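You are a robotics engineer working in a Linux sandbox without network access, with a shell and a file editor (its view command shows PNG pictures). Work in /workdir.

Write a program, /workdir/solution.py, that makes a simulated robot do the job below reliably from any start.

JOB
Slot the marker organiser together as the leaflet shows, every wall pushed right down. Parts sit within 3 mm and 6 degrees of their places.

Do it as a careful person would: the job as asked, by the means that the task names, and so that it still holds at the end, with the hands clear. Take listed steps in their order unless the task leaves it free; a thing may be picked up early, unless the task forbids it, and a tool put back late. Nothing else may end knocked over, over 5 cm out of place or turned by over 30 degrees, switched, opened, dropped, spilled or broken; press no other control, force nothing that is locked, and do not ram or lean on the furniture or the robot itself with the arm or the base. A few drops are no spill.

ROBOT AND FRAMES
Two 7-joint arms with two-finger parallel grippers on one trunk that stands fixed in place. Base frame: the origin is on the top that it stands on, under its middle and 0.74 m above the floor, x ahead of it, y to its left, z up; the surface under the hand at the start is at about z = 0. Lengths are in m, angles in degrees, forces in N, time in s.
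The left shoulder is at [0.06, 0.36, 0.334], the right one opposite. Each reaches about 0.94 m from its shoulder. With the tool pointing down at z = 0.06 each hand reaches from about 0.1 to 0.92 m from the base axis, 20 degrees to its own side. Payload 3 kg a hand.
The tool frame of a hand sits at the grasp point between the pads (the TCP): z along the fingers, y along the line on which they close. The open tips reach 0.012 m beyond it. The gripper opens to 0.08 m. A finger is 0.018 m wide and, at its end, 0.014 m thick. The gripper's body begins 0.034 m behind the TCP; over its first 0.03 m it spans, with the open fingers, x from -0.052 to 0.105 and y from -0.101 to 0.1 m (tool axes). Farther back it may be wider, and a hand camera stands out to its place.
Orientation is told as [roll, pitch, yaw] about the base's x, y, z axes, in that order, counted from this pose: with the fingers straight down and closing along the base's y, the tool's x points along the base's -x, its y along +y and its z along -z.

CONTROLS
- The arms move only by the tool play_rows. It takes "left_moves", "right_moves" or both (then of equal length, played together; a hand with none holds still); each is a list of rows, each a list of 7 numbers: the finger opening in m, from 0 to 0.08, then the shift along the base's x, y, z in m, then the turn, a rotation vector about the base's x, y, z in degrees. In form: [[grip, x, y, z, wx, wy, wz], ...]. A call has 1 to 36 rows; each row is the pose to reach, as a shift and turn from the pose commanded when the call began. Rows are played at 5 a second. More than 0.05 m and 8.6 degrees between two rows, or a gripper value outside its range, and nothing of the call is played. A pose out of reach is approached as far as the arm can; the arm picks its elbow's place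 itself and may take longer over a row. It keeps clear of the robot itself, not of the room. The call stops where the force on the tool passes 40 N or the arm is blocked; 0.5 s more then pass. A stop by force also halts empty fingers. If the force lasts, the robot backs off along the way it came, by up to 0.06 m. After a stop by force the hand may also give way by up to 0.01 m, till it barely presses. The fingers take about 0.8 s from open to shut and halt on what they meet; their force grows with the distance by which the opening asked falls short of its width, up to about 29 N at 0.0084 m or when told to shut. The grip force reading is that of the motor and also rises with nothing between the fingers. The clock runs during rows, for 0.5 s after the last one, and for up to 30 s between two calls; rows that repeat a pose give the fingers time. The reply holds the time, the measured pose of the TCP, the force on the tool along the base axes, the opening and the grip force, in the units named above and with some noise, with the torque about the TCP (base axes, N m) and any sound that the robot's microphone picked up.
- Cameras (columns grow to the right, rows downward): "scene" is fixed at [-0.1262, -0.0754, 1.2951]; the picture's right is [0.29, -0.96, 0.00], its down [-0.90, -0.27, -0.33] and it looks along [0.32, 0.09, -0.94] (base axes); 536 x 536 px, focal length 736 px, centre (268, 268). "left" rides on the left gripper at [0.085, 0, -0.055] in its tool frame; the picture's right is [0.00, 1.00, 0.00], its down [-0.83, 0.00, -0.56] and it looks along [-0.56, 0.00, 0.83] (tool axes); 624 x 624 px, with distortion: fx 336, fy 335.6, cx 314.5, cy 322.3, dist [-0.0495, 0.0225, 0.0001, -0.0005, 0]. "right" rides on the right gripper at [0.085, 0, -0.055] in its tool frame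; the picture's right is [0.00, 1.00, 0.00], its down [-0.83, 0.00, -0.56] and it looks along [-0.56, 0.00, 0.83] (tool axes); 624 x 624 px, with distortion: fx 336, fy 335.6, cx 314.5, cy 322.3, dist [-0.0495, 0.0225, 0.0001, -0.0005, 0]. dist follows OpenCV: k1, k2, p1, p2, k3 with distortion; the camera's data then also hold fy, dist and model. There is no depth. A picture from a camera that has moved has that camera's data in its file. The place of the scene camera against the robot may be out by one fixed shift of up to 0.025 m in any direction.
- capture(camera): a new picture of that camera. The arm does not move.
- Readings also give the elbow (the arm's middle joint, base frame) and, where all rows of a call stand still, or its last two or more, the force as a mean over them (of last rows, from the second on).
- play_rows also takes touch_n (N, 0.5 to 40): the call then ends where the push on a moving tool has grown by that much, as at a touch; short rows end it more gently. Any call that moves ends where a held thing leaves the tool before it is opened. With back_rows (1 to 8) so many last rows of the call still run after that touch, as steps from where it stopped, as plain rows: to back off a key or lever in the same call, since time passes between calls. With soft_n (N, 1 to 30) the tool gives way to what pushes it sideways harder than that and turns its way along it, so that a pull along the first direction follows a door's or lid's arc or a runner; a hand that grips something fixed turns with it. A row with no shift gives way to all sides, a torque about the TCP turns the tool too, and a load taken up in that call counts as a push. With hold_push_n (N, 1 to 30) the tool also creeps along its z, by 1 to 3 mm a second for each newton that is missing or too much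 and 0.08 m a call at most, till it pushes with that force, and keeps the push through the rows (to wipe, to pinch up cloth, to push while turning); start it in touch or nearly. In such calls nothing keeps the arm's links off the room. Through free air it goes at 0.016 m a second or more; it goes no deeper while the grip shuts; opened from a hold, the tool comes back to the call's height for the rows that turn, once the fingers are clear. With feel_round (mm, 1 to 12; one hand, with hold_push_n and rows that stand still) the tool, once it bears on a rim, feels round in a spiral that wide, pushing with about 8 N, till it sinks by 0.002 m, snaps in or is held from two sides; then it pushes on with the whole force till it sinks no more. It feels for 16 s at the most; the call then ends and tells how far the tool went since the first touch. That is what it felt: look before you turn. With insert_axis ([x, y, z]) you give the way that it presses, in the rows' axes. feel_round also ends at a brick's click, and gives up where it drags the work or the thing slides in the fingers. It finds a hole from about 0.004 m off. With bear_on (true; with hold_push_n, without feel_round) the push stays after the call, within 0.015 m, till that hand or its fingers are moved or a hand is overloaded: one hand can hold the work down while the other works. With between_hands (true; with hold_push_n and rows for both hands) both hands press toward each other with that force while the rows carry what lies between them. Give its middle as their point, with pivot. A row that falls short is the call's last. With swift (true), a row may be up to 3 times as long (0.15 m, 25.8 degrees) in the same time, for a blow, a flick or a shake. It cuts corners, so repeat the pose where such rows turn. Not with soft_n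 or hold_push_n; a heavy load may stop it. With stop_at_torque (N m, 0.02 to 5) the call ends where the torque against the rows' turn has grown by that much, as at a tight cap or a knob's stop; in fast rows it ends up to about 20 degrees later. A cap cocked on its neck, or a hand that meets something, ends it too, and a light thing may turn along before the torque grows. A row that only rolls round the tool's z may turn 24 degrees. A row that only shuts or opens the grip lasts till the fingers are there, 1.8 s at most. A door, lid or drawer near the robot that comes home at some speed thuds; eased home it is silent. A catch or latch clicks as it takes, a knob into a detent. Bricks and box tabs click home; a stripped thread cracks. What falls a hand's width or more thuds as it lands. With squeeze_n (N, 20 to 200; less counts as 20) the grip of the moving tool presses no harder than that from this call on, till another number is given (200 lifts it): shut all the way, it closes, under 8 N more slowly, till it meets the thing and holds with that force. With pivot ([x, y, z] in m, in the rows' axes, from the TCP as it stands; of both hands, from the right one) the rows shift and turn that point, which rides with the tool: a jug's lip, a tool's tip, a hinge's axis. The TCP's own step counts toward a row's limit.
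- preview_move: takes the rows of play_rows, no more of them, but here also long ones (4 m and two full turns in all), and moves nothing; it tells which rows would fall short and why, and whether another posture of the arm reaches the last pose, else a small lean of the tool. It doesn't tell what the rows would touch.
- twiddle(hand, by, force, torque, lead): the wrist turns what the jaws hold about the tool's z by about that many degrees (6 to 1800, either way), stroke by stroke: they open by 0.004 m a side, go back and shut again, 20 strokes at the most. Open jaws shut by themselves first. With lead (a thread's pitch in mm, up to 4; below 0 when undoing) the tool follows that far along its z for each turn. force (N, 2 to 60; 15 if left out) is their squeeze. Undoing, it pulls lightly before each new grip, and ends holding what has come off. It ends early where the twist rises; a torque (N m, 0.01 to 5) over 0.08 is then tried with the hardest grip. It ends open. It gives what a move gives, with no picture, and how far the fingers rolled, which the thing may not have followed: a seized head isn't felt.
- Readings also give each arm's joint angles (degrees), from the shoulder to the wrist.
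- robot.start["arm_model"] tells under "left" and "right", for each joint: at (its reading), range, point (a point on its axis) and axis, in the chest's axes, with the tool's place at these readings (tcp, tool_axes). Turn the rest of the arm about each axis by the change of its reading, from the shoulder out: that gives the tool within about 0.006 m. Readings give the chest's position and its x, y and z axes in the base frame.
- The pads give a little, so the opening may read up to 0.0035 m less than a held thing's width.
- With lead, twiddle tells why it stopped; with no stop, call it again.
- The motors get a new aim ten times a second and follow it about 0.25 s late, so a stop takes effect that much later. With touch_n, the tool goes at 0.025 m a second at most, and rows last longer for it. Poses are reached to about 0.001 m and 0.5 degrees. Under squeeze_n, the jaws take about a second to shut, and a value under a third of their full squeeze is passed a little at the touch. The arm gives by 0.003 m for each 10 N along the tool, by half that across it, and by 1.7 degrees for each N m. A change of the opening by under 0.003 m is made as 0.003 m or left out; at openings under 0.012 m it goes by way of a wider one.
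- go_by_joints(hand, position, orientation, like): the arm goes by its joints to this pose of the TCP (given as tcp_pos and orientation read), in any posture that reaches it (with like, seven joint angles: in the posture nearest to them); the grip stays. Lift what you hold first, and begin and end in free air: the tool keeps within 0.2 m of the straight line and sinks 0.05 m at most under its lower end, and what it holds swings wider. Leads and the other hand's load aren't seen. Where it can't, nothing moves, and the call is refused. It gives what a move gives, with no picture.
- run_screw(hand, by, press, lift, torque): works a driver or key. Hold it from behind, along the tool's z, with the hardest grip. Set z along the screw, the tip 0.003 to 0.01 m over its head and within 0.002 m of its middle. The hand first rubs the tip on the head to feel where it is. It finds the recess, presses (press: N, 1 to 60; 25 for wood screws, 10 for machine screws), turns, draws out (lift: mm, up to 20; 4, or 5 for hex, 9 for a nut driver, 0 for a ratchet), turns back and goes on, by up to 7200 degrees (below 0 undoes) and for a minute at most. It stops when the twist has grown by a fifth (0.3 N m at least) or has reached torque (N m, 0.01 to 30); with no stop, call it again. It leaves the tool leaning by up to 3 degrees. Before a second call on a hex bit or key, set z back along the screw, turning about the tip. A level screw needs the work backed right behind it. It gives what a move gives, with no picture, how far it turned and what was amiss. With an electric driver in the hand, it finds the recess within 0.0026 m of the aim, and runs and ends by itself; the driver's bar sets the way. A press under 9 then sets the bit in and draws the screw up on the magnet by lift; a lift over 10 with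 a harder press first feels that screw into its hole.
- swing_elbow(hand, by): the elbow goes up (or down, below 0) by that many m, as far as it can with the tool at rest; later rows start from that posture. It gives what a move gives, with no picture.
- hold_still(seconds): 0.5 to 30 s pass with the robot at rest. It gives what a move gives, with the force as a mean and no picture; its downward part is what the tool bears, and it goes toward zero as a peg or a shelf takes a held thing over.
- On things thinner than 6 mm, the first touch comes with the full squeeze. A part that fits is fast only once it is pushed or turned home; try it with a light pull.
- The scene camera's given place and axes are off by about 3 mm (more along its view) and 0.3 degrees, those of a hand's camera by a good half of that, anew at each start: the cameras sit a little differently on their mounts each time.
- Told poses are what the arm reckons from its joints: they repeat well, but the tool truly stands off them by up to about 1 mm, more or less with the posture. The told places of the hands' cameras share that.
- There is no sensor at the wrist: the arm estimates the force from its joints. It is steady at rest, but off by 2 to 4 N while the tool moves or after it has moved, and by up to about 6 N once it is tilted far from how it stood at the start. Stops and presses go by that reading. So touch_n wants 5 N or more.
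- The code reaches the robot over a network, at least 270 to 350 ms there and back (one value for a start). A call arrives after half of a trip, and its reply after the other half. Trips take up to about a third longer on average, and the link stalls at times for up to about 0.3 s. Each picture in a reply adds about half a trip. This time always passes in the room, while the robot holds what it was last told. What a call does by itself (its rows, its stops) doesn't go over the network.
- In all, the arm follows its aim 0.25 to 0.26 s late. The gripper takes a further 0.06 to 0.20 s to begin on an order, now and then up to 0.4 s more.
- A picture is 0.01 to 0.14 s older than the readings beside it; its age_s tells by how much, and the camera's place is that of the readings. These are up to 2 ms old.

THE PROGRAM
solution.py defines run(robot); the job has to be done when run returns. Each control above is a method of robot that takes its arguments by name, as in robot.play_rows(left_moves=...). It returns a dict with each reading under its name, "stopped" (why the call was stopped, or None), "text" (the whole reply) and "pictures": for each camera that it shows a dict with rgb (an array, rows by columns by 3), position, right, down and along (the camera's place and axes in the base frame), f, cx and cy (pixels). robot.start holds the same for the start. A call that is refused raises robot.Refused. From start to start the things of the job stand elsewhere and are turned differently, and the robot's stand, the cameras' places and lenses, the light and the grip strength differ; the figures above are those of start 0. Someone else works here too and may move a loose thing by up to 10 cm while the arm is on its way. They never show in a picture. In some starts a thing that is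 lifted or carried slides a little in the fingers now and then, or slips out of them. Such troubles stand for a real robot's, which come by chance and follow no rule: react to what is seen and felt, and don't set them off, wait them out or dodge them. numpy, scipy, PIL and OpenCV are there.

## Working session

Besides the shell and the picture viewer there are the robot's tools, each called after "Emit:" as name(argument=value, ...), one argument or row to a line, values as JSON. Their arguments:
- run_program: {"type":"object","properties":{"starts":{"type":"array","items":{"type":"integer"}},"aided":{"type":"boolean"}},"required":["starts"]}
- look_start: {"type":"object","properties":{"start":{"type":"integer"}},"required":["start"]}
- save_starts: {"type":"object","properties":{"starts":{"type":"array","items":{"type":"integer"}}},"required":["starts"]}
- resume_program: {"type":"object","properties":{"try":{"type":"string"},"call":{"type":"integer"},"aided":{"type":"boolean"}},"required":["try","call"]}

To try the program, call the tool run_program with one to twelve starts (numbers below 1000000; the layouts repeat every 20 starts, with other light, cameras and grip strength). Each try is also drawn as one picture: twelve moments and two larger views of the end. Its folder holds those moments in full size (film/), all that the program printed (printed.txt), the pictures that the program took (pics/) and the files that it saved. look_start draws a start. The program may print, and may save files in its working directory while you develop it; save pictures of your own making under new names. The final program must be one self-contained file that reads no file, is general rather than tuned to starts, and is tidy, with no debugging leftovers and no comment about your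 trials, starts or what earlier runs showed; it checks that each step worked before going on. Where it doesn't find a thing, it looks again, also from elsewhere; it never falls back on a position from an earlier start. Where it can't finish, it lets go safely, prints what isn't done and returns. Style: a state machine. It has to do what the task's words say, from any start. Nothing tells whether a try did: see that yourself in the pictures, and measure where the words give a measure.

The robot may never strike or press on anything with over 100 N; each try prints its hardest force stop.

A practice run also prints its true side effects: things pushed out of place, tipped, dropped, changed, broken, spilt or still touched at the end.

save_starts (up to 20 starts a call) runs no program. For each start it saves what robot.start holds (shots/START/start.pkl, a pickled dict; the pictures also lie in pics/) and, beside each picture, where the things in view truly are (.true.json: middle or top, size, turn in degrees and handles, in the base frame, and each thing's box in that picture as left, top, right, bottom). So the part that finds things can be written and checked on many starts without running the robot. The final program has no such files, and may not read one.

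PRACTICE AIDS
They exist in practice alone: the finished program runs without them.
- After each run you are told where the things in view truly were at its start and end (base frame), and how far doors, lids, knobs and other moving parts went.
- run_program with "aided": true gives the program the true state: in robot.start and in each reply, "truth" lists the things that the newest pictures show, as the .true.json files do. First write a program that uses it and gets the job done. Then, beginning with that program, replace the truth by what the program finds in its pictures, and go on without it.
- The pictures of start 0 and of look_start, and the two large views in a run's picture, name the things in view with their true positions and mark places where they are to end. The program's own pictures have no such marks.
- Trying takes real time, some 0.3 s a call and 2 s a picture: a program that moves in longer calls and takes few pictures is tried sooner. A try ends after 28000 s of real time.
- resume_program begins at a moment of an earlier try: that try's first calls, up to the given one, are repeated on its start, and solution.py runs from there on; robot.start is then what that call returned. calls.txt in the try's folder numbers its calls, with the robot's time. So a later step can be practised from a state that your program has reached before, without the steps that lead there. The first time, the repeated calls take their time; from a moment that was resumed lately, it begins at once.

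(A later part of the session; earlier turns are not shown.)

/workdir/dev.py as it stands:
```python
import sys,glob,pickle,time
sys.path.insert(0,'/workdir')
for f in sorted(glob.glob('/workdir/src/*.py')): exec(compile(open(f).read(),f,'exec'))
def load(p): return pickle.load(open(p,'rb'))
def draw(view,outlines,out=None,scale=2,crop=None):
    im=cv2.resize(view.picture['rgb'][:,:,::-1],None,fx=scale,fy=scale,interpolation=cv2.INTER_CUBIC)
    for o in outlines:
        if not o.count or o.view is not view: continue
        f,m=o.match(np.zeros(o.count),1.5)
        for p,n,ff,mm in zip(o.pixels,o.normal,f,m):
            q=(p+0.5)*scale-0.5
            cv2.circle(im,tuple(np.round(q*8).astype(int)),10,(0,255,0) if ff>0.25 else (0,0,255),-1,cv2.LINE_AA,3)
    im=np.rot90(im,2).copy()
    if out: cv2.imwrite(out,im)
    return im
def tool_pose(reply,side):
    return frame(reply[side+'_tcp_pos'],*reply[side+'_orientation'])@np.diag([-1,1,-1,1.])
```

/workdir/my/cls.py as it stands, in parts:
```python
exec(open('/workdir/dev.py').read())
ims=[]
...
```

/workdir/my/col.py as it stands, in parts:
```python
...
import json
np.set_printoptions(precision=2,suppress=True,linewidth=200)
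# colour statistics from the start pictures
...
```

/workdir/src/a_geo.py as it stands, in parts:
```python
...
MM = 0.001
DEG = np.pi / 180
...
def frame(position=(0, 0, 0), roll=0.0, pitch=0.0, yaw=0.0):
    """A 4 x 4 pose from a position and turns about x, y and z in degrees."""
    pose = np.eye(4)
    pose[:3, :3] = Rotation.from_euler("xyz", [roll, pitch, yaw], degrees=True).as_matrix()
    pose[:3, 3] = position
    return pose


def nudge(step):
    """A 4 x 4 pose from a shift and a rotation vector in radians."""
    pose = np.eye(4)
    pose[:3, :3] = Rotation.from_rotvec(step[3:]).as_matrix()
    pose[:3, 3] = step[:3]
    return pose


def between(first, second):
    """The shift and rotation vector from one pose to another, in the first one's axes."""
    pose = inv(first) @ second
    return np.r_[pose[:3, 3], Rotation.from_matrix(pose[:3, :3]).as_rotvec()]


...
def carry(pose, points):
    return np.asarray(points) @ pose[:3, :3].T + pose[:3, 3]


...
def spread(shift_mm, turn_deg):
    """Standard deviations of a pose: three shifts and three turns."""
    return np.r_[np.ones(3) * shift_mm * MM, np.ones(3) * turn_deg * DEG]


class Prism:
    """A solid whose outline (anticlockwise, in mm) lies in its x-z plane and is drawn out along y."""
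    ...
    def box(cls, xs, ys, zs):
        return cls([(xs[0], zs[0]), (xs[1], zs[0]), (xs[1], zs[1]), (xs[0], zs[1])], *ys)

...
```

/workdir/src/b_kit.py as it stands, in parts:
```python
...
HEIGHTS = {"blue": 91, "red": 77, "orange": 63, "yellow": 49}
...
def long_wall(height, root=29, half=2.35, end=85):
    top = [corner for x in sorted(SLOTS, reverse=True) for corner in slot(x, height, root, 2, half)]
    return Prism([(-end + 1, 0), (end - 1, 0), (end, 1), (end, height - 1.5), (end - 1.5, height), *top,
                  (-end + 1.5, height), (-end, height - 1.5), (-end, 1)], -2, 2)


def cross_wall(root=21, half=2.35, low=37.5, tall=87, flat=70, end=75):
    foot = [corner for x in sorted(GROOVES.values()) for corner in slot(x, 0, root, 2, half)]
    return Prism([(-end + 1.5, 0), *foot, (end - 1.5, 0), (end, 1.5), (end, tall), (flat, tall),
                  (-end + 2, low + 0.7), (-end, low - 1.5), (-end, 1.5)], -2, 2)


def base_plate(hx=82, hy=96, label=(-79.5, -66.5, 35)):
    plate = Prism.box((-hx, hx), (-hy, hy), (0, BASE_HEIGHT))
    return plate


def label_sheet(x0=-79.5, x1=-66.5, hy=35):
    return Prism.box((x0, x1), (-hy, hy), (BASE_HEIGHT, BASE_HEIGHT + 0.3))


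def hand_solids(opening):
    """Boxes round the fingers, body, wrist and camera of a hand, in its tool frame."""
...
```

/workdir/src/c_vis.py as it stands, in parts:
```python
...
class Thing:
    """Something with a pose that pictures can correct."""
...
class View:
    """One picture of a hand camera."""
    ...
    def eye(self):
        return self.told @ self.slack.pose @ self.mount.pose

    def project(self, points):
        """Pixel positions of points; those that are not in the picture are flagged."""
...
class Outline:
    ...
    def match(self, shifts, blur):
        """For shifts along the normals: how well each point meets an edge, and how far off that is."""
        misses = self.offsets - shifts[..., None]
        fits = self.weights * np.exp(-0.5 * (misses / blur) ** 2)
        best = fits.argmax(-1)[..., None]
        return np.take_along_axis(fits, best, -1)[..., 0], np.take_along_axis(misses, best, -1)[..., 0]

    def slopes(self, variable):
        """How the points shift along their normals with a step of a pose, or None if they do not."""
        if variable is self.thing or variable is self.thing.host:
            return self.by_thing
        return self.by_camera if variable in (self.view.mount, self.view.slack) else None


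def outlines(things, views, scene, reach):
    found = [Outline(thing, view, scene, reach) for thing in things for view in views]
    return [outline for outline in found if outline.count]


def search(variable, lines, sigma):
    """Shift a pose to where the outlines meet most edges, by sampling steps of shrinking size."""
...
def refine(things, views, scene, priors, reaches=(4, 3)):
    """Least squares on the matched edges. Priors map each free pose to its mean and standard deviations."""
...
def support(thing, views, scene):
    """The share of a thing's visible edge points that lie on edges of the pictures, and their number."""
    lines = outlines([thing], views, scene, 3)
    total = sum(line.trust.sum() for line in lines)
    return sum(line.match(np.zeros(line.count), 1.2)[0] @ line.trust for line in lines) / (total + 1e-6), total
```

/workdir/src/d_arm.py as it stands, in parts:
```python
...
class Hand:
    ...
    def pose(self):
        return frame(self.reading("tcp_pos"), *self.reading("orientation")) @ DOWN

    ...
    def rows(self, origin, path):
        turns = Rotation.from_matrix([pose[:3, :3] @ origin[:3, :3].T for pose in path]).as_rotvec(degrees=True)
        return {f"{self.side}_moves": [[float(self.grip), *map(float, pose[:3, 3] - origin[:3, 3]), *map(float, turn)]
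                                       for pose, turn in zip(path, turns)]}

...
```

```bash
cd /workdir; cat >> dev.py <<'EOF'
np.set_printoptions(precision=2,suppress=True,linewidth=200)
def show6(v): return np.r_[v[:3]/MM,v[3:]/DEG].round(2)
def dview(d,mounts):
    side=d.get('side'); v=View(d['pic'],mounts[side]); r=d['reply']
    v.screens=[(tool_pose_r(r,s),sol) for s in ('left','right') for sol in hand_solids(r[s+'_gripper_width'])]
    return v
def tool_pose_r(reply,side):
    return frame(reply[side+'_tcp_pos'],*reply[side+'_orientation'])@np.diag([-1,1,-1,1.])
def from_truth(t):
    n=t['name']; c=t['centre']
    if 'base' in n: return Thing('base',frame([c[0],c[1],0.009],yaw=t['yaw']+90),base_plate(),'walnut')
    if 'cross' in n: return Thing('cross',frame([c[0],c[1],t['foot_top_z'][0]],yaw=t['yaw']),cross_wall(),'birch')
    if 'long' in n: k=n.split()[0]; return Thing(k,frame([c[0],c[1],t['foot_top_z'][0]],yaw=t['yaw']),long_wall(HEIGHTS[k]),k)
EOF
python3 - <<'EOF'
s=open('/workdir/dev.py').read()
i=s.index('def tool_pose(reply'); j=s.index('np.set_printoptions')
open('/workdir/dev.py','w').write(s[:i]+s[j:])
EOF
cat > my/cal.py <<'EOF'
exec(open('/workdir/dev.py').read())
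for run in sys.argv[1:]:
  for side in ('left','right'):
    mounts={side:Thing('m',np.eye(4))}
    ds=[load(f'{run}/{side}_{n}.pkl') for n in ('cal0','cal1','cal2','cal3','top')]
    T=ds[0]['truth']+[t for t in ds[-1]['truth'] if 'long' in t['name']]
    things=list({(t['name'],tuple(t['centre'])):from_truth(t) for t in T if from_truth(t)}.values())
    base=[t for t in things if t.name=='base'][0]; b0=base.pose.copy()
    label=Thing('label',base.pose,label_sheet(),'white'); label.host=base
    views=[dview(d,mounts) for d in ds]; t0=time.time()
    use=[t for t in things if t.name!='cross']
    search(mounts[side],outlines(use,views,things,12),spread(2,0.2))
    pri={mounts[side]:(np.eye(4),spread(3,0.3))}
    for t in use: pri[t]=(t.pose.copy(),spread(1,0.3) if t is base else spread(1,1))
    refine(use,views,things,pri,(4,3,3))
    print(side,'mount',show6(between(np.eye(4),mounts[side].pose)),'+-',show6(mounts[side].doubt),round(time.time()-t0,2))
    for t in use: print('   ',t.name,show6(between(pri[t][0],t.pose)),np.round(support(t,views,things),2))
    for v in views:
        refine(use,[v],things,{v.slack:(np.eye(4),spread(1,0.2))}); print('    slack',show6(between(np.eye(4),v.slack.pose)))
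    label.pose=base.pose
    lines=outlines(things+[label],views,things,3)
    cv2.imwrite(f'my/cal_{side}.png',np.hstack([draw(v,lines,scale=1.5) for v in views[:2]]))
EOF
python3 my/cal.py runs/013_start1 runs/013_start7
```

```text
left mount [-2.44  0.19  3.35  0.28  0.17 -0.02] +- [0.16 0.29 0.25 0.04 0.03 0.06] 0.54
    yellow [ 0.16 -0.16  0.06 -0.07 -0.15  0.19] [  0.65 353.25]
    orange [ 0.43 -0.65 -0.97 -0.12  0.03  0.28] [  0.67 454.84]
    red [ 0.02 -0.14 -0.46 -0.18 -0.47  0.04] [  0.64 466.92]
    blue [ 0.29 -0.32 -0.11 -0.11  0.1   0.2 ] [  0.6  558.98]
    base [ 0.68 -0.61 -0.57  0.03  0.21  0.32] [   0.68 1149.48]
    slack [-0.11 -0.33  0.02 -0.06 -0.01 -0.  ]
    slack [ 0.55  1.14  0.11  0.24 -0.09 -0.06]
    slack [-0.34 -0.62 -0.48 -0.01  0.14 -0.21]
    slack [ 0.47  0.06 -0.18 -0.03 -0.08 -0.01]
    slack [ 0.54 -0.3   0.22 -0.03 -0.02 -0.03]
right mount [ 0.85 -0.38 -0.07 -0.02  0.15  0.04] +- [0.16 0.27 0.23 0.03 0.03 0.06] 0.55
    yellow [ 0.04 -0.43  1.24 -0.25 -0.17 -0.2 ] [  0.6  354.46]
    orange [-0.28 -0.53  0.49  0.03 -0.15 -0.13] [  0.64 462.05]
    red [ 0.15 -0.28  0.43 -0.19 -0.54 -0.37] [  0.62 481.9 ]
    blue [-0.07 -0.33  0.99  0.   -0.03 -0.23] [  0.63 554.31]
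    base [-0.82 -0.19  0.45  0.04 -0.14 -0.06] [   0.8  1147.89]
    slack [-0.54 -0.62  0.22 -0.09  0.04  0.03]
    slack [ 0.27  0.58 -0.1   0.07 -0.04 -0.04]
    slack [ 0.12 -0.29 -0.12 -0.06 -0.   -0.01]
    slack [-0.08  1.33  0.14  0.3   0.02  0.01]
    slack [-0.18 -0.38  0.24 -0.03  0.01  0.06]
left mount [-0.44  0.83 -6.01  0.15  0.    0.01] +- [0.17 0.28 0.2  0.03 0.03 0.07] 0.54
    yellow [ 0.06 -0.34  0.23 -0.07 -0.19 -0.15] [  0.58 366.14]
    orange [-0.3  -0.63 -0.63  0.12 -0.14 -0.  ] [  0.65 461.15]
    red [-0.23 -0.09 -0.42  0.03 -0.33 -0.25] [  0.62 491.39]
    blue [-0.17 -0.27  0.27  0.1   0.1  -0.19] [  0.66 572.64]
    base [-0.56 -0.01 -0.3  -0.17 -0.31 -0.04] [   0.86 1139.89]
    slack [ 0.16 -0.56  0.09 -0.14 -0.01 -0.01]
    slack [-0.33  0.06 -0.07 -0.    0.03  0.02]
    slack [-0.12 -0.45 -0.12 -0.09  0.02 -0.02]
    slack [-0.08  0.39 -0.16  0.07  0.04  0.04]
    slack [-0.02 -0.61  0.1  -0.05 -0.    0.04]
right mount [ 1.78  0.6  -2.46 -0.02  0.23 -0.18] +- [0.16 0.28 0.2  0.03 0.03 0.06] 0.52
    yellow [-0.34  0.05  0.5   0.05 -0.22  0.17] [  0.59 369.28]
    orange [-0.01 -0.54 -0.21  0.07 -0.09  0.37] [  0.66 453.67]
    red [-0.78  0.13  0.09 -0.05 -0.46  0.1 ] [  0.61 506.04]
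    blue [-0.21 -0.11  0.66  0.06  0.04  0.18] [  0.69 557.33]
    base [ 1.01 -0.15  0.24 -0.11 -0.21  0.31] [   0.87 1141.59]
    slack [-0.17 -0.3   0.07 -0.06  0.02  0.02]
    slack [ 0.12  0.45 -0.15  0.06 -0.01  0.  ]
    slack [ 0.09 -0.32 -0.09 -0.07 -0.01 -0.  ]
    slack [-0.24  0.58  0.07  0.12  0.02  0.01]
    slack [ 0.35  0.03  0.09 -0.   -0.03 -0.02]
```

View /workdir/my/cal_right.png

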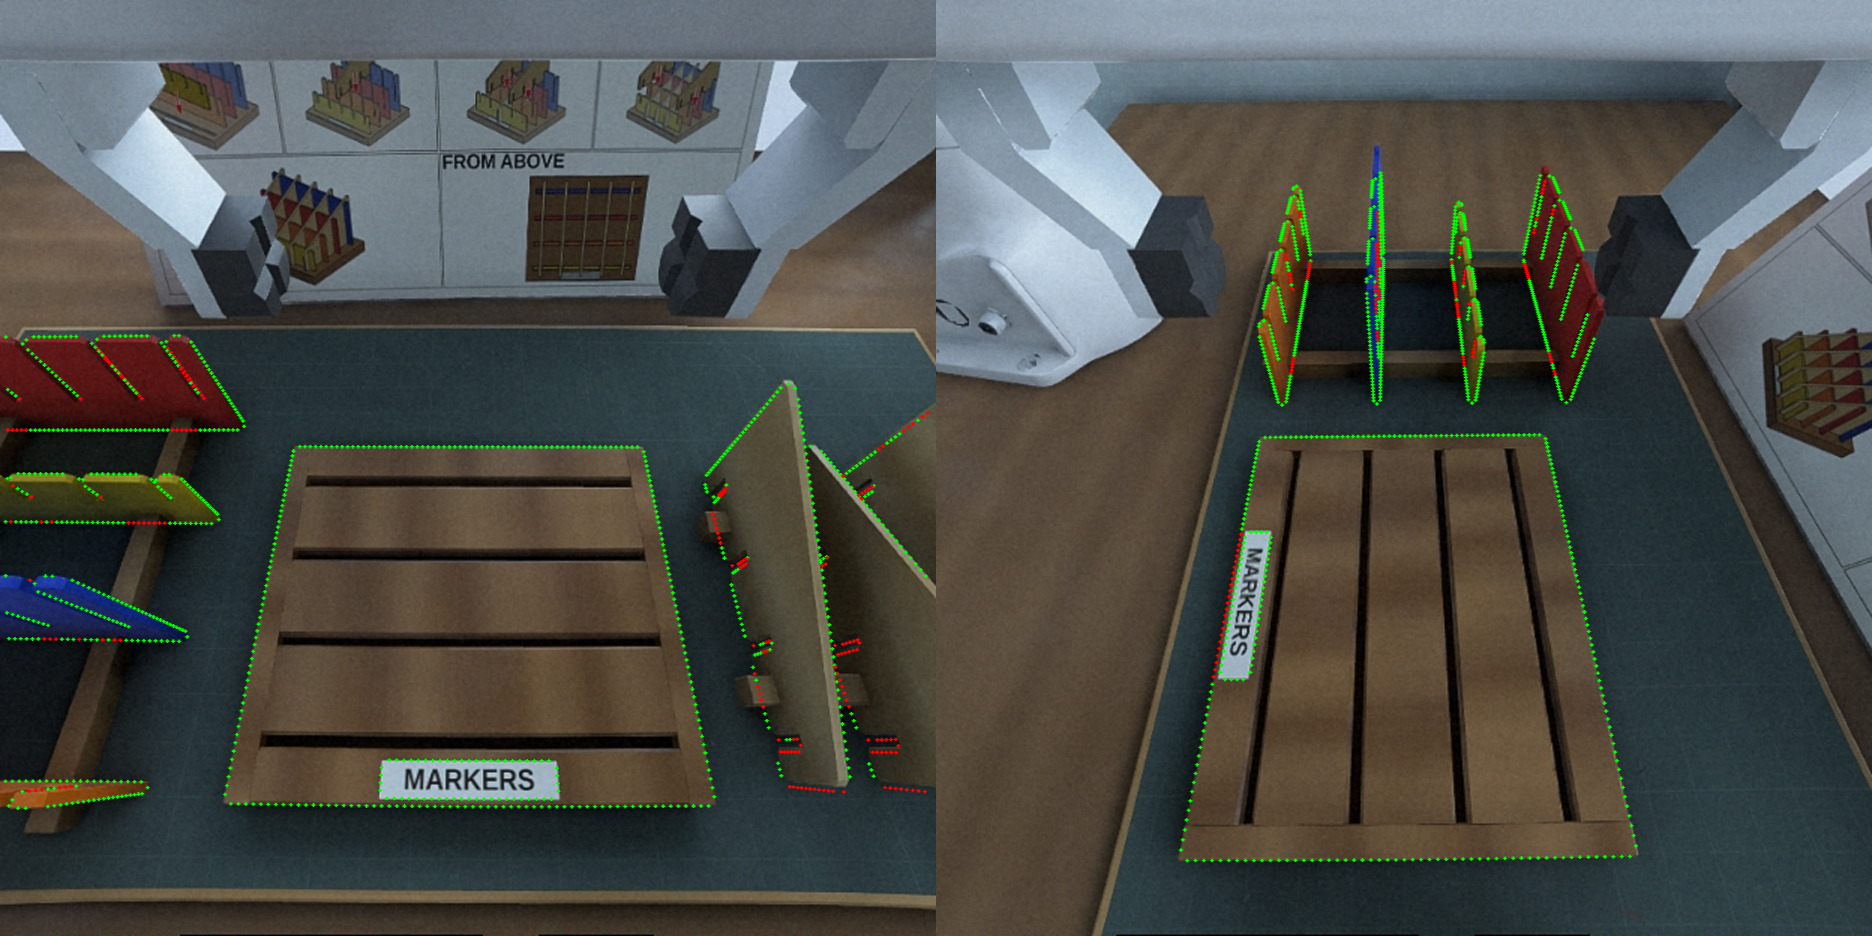

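```bash
cd /workdir; cat > my/dims.py <<'EOF'
exec(open('/workdir/dev.py').read())
from collections import defaultdict
acc=defaultdict(list)
def faces(line):
    e=line.thing.shape.edges; idx=[np.flatnonzero((np.abs(e[:,0]-p).sum(1)<1e-9))[0] for p in line.local]; e=e[idx]
    out=[]
    for row,J in zip(e,line.by_thing):
        n=row[2:]; D=np.linalg.pinv(n); g=J[:3]@D
        nm=line.thing.name; nm='long' if nm in HEIGHTS else nm
        ks=[]
        for k in range(2):
            off=n[k]@row[0]/MM; nn=tuple((np.round(n[k],2)+0.0).tolist())
            ks.append((nm,nn,round(off,1)))
        out.append((ks,g))
    return out
for run in ('runs/013_start1','runs/013_start7'):
  for side in ('left','right'):
    mounts={side:Thing('m',np.eye(4))}
    ds=[load(f'{run}/{side}_{n}.pkl') for n in ('cal0','cal1','cal2','cal3','top')]
    T=ds[0]['truth']+[t for t in ds[-1]['truth'] if 'long' in t['name'] or 'cross' in t['name']]
    things=list({(t['name'],tuple(t['centre'])):from_truth(t) for t in T if from_truth(t)}.values())
    base=[t for t in things if t.name=='base'][0]
    label=Thing('label',base.pose,label_sheet(),'white'); label.host=base
    views=[dview(d,mounts) for d in ds]
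    use=[t for t in things if t.name!='cross']
    search(mounts[side],outlines(use,views,things,12),spread(2,0.2))
    pri={mounts[side]:(np.eye(4),spread(3,0.3))}
    for t in things: pri[t]=(t.pose.copy(),spread(1,0.3) if t is base else spread(1,1))
    refine(use,views,things,{k:v for k,v in pri.items() if k.name!='cross'},(4,3))
    cr=[t for t in things if t.name=='cross']
    for t in cr:
        search(t,outlines([t],views,things,10),spread((3,1,1),(1,.3,.3)))
    for v in views: pri[v.slack]=(np.eye(4),spread(.4,.05))
    refine(things,views,things,pri,(4,3))
    print([ (show6(between(pri[t][0],t.pose))[:4].tolist(),round(support(t,views,things)[0],2)) for t in cr])
    label.pose=base.pose
    lines=outlines(things+[label],views,things,3)
    free=list(pri); keys={}; rows=[]
    for l in lines:
        w,m=l.match(np.zeros(l.count),1.5); S=np.hstack([np.zeros((l.count,6)) if l.slopes(v) is None else l.slopes(v) for v in free])
        for (ks,g),ww,mm,s in zip(faces(l),w*l.trust,m,S):
            rows.append((s,[keys.setdefault(k,len(keys)) for k in ks],g,ww,mm))
    n=6*len(free); A=np.zeros((len(rows),n+len(keys))); W=np.array([r[3] for r in rows]); M=np.array([r[4] for r in rows])
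    for i,(s,k,g,_,_) in enumerate(rows): A[i,:n]=s; A[i,n+k[0]]+=g[0]; A[i,n+k[1]]+=g[1]
    P=np.r_[np.concatenate([pri[v][1]**-2. for v in free]),np.ones(len(keys))*(0.7*MM)**-2]
    H=(A.T*W)@A+np.diag(P); x=np.linalg.solve(H,(A.T*W)@M)
    for k,i in keys.items(): acc[k].append((x[n+i]/MM,(W*A[:,n+i]**2).sum()*1e-6))
    cv2.imwrite(f'my/cal_{side}.png',np.hstack([draw(v,lines,scale=1.5) for v in (views[1],views[2])]))
for k in sorted(acc):
    a=np.array(acc[k])
    if a[:,1].sum()>20: print(k,a[:,0].round(2),int(a[:,1].sum()))
EOF
python3 my/dims.py
```

```text
[([0.81, -1.25, 0.2, -0.75], np.float64(0.6)), ([-0.61, 0.73, 0.11, 0.22], np.float64(0.49)), ([0.69, -0.37, 0.36, -0.16], np.float64(0.57)), ([0.84, 0.04, 0.18, 0.09], np.float64(0.53)), ([-0.54, 0.13, 0.06, -0.07], np.float64(0.79))]
[([-0.33, -0.56, -0.07, -0.6], np.float64(0.7)), ([0.51, 0.11, -0.07, 0.34], np.float64(0.53)), ([-0.35, 0.11, 0.03, -0.32], np.float64(0.58)), ([-0.05, 0.16, -0.13, 0.0], np.float64(0.53)), ([0.52, -0.13, -0.05, 0.03], np.float64(0.78))]
[([-0.23, -0.41, -0.2, -0.55], np.float64(0.7)), ([0.46, 0.16, -0.32, 0.31], np.float64(0.55)), ([-0.16, -0.35, -0.37, -0.52], np.float64(0.65)), ([0.0, -0.16, -0.05, -0.59], np.float64(0.55)), ([0.46, -0.22, -0.04, 0.43], np.float64(0.63))]
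[([0.84, -0.63, -0.06, -0.61], np.float64(0.73)), ([-0.6, 0.32, -0.12, 0.37], np.float64(0.55)), ([0.91, -0.5, -0.13, -0.5], np.float64(0.67)), ([0.95, -0.46, 0.12, -0.65], np.float64(0.54)), ([-0.52, 0.01, 0.24, 0.45], np.float64(0.65))]
('base', (-1.0, 0.0, 0.0), np.float64(82.0)) [-0.11  0.   -0.13 -0.16] 1903
('base', (0.0, -1.0, 0.0), np.float64(96.0)) [0.25 0.28 0.14 0.16] 2228
('base', (0.0, 0.0, 1.0), np.float64(20.0)) [-0.53 -0.62 -0.64 -0.6 ] 868
('base', (0.0, 1.0, 0.0), np.float64(96.0)) [0.23 0.34 0.11 0.11] 2178
('base', (1.0, 0.0, 0.0), np.float64(82.0)) [-0.2  -0.04 -0.03 -0.05] 2206
('cross', (-1.0, 0.0, 0.0), np.float64(-62.3)) [-0.09  0.03 -0.04  0.  ] 173
('cross', (-1.0, 0.0, 0.0), np.float64(-22.3)) [-0.03 -0.04 -0.01 -0.  ] 90
('cross', (-1.0, 0.0, 0.0), np.float64(17.6)) [-0.04  0.06 -0.09  0.06] 56
('cross', (-1.0, 0.0, 0.0), np.float64(57.6)) [0.15 0.21 0.13 0.11] 75
('cross', (-1.0, 0.0, 0.0), np.float64(75.0)) [0.26 0.16 0.08 0.11] 321
('cross', (-0.32, 0.0, 0.95), np.float64(59.7)) [-0.25 -0.33 -0.46 -0.35] 1086
('cross', (0.0, -1.0, 0.0), np.float64(2.0)) [-0.13 -0.16 -0.11 -0.12] 1170
('cross', (0.0, 0.0, -1.0), np.float64(-21.0)) [0.19 0.19 0.19 0.13] 27
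('cross', (0.0, 0.0, -1.0), np.float64(0.0)) [-0.23 -0.31 -0.39 -0.43] 151
('cross', (0.0, 0.0, 1.0), np.float64(87.0)) [-0.08 -0.06 -0.12 -0.02] 37
('cross', (0.0, 1.0, 0.0), np.float64(2.0)) [-0.15 -0.09 -0.07 -0.09] 1072
('cross', (1.0, 0.0, 0.0), np.float64(-62.3)) [-0.35 -0.13 -0.19 -0.03] 69
('cross', (1.0, 0.0, 0.0), np.float64(-22.3)) [-0.05  0.   -0.09 -0.22] 65
('cross', (1.0, 0.0, 0.0), np.float64(17.6)) [ 0.25  0.13 -0.06 -0.05] 77
('cross', (1.0, 0.0, 0.0), np.float64(57.6)) [-0.1   0.15 -0.03 -0.01] 150
('cross', (1.0, 0.0, 0.0), np.float64(75.0)) [0.16 0.25 0.2  0.16] 1277
('label', (-1.0, 0.0, 0.0), np.float64(79.5)) [0.05 0.12 0.18 0.15] 780
('label', (0.0, -1.0, 0.0), np.float64(35.0)) [0.15 0.23 0.1  0.02] 134
('label', (0.0, 0.0, -1.0), np.float64(-20.0)) [-0.08 -0.36 -0.11 -0.24] 78
('label', (0.0, 0.0, 1.0), np.float64(20.3)) [-0.1   0.36  0.52  0.47] 78
('label', (0.0, 1.0, 0.0), np.float64(35.0)) [0.16 0.14 0.13 0.07] 135
('label', (1.0, 0.0, 0.0), np.float64(-66.5)) [0.16 0.17 0.07 0.01] 815
('long', (-1.0, 0.0, 0.0), np.float64(-74.3)) [-0.6  -0.61 -0.47 -0.51] 87
('long', (-1.0, 0.0, 0.0), np.float64(-38.3)) [-0.12  0.1  -0.01 -0.02] 55
('long', (-1.0, 0.0, 0.0), np.float64(-2.3)) [-0.21 -0.19 -0.04 -0.04] 28
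('long', (-0.71, 0.0, 0.71), np.float64(10.4)) [ 0.08  0.02  0.   -0.08] 23
('long', (0.0, -1.0, 0.0), np.float64(2.0)) [-0.03  0.05  0.01  0.  ] 2903
('long', (0.0, 0.0, -1.0), np.float64(0.0)) [-0.27 -0.42 -0.24 -0.31] 168
('long', (0.0, 0.0, 1.0), np.float64(49.0)) [-0.05  0.02  0.04 -0.28] 35
('long', (0.0, 0.0, 1.0), np.float64(63.0)) [ 0.02 -0.05 -0.07 -0.01] 114
('long', (0.0, 0.0, 1.0), np.float64(77.0)) [ 0.04 -0.15 -0.09  0.07] 102
('long', (0.0, 0.0, 1.0), np.float64(91.0)) [ 0.09  0.09 -0.03  0.02] 57
('long', (0.0, 1.0, 0.0), np.float64(2.0)) [0.11 0.09 0.04 0.06] 2988
('long', (0.71, 0.0, -0.71), np.float64(59.4)) [-0.09 -0.21 -0.18 -0.03] 49
('long', (1.0, 0.0, 0.0), np.float64(33.6)) [-0.62 -0.61 -0.19 -0.22] 32
('long', (1.0, 0.0, 0.0), np.float64(69.6)) [-0.42 -0.49 -0.33 -0.32] 68
('long', (1.0, 0.0, 0.0), np.float64(85.0)) [-0.08 -0.16  0.04 -0.02] 456
```

```bash
cd /workdir; cat >> dev.py <<'EOF'
def wire(view,items,scale=1.5):
    im=cv2.resize(view.picture['rgb'][:,:,::-1],None,fx=scale,fy=scale,interpolation=cv2.INTER_CUBIC)
    for pose,shape,col in items:
        uv,ok=view.project(carry(pose,shape.edges[:,0]))
        for p in uv[ok]: cv2.circle(im,tuple(np.round(((p+.5)*scale-.5)*8).astype(int)),7,col,-1,cv2.LINE_AA,3)
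    return np.rot90(im,2).copy()
EOF
cat > my/t2.py <<'EOF'
exec(open('/workdir/dev.py').read())
m={'left':Thing('m',nudge(np.r_[np.array([-.44,.83,-6.01])*MM,np.array([.15,0,.01])*DEG])),'right':Thing('m',nudge(np.r_[np.array([1.78,.6,-2.46])*MM,np.array([-.02,.23,-.18])*DEG]))}
d=load('runs/013_start7/blue_obs.pkl'); v=dview(d,m)
S=hand_solids(0.004)+[Prism.box((-52,-30),(-25,25),(-110,-45)),Prism.box((30,105),(-25,25),(-90,-40))]
P=tool_pose_r(d['reply'],'right'); PL=tool_pose_r(d['reply'],'left')
a=wire(v,[(P,s,(0,255,0)) for s in S]+[(PL,s,(0,255,255)) for s in hand_solids(0.08)[2:]])
d=load('runs/013_start7/right_cal1.pkl'); v=dview(d,m)
it=[(frame([0.637,0.121,0],yaw=2)@frame([-0.0965,0,0],pitch=p),Prism.box((0,1),(-210,210),(0,280)),c) for p,c in ((20,(0,255,0)),(35,(0,0,255)))]
b=wire(v,it)
cv2.imwrite('my/c.png',np.hstack([a,b]))
EOF
python3 my/t2.py; grep -n -i moved runs/012_start9/printed.txt | cut -c1-200; tail -5 runs/012_start9/printed.txt | cut -c1-300
```

```text
6:  MOVED c1 grooved organiser base [0.315, -0.05, 0.019] -90.0 [0.31, -0.05, 0.019] -90.0
9:  MOVED c3 grooved organiser base [0.309, -0.049, 0.019] -89.0 [0.301, -0.049, 0.019] -89.0
  MOVED c1 grooved organiser base [0.315, -0.05, 0.019] -90.0 [0.31, -0.05, 0.019] -90.0
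c1 [-0 -0 -12 t0 w4.1] [-0 -0 -11 t0 w4.1] [1 0 -10 t0 w4.1] True [np.float64(19.0), np.float64(10.4), np.float64(4.4), np.float64(2.9), np.float64(-2.5)] [0.046, 0.138]
c2 [-0 0 -11 t0 w4.1] [0 1 -10 t0 w4.1] [-1 0 -9 t0 w4.1] True [np.float64(16.5), np.float64(14.8), np.float64(12.8), np.float64(11.1), np.float64(10.2), np.float64(0.9)] [0.032, 0.143]
  MOVED c3 grooved organiser base [0.309, -0.049, 0.019] -89.0 [0.301, -0.049, 0.019] -89.0
c3 [1 1 -11 t1 w4.1] [1 -0 -12 t0 w4.1] [3 1 -11 t8 w4.1] False [np.float64(64.7), np.float64(63.6), np.float64(62.4), np.float64(62.1), np.float64(61.3)] [0.029, 0.155]
```

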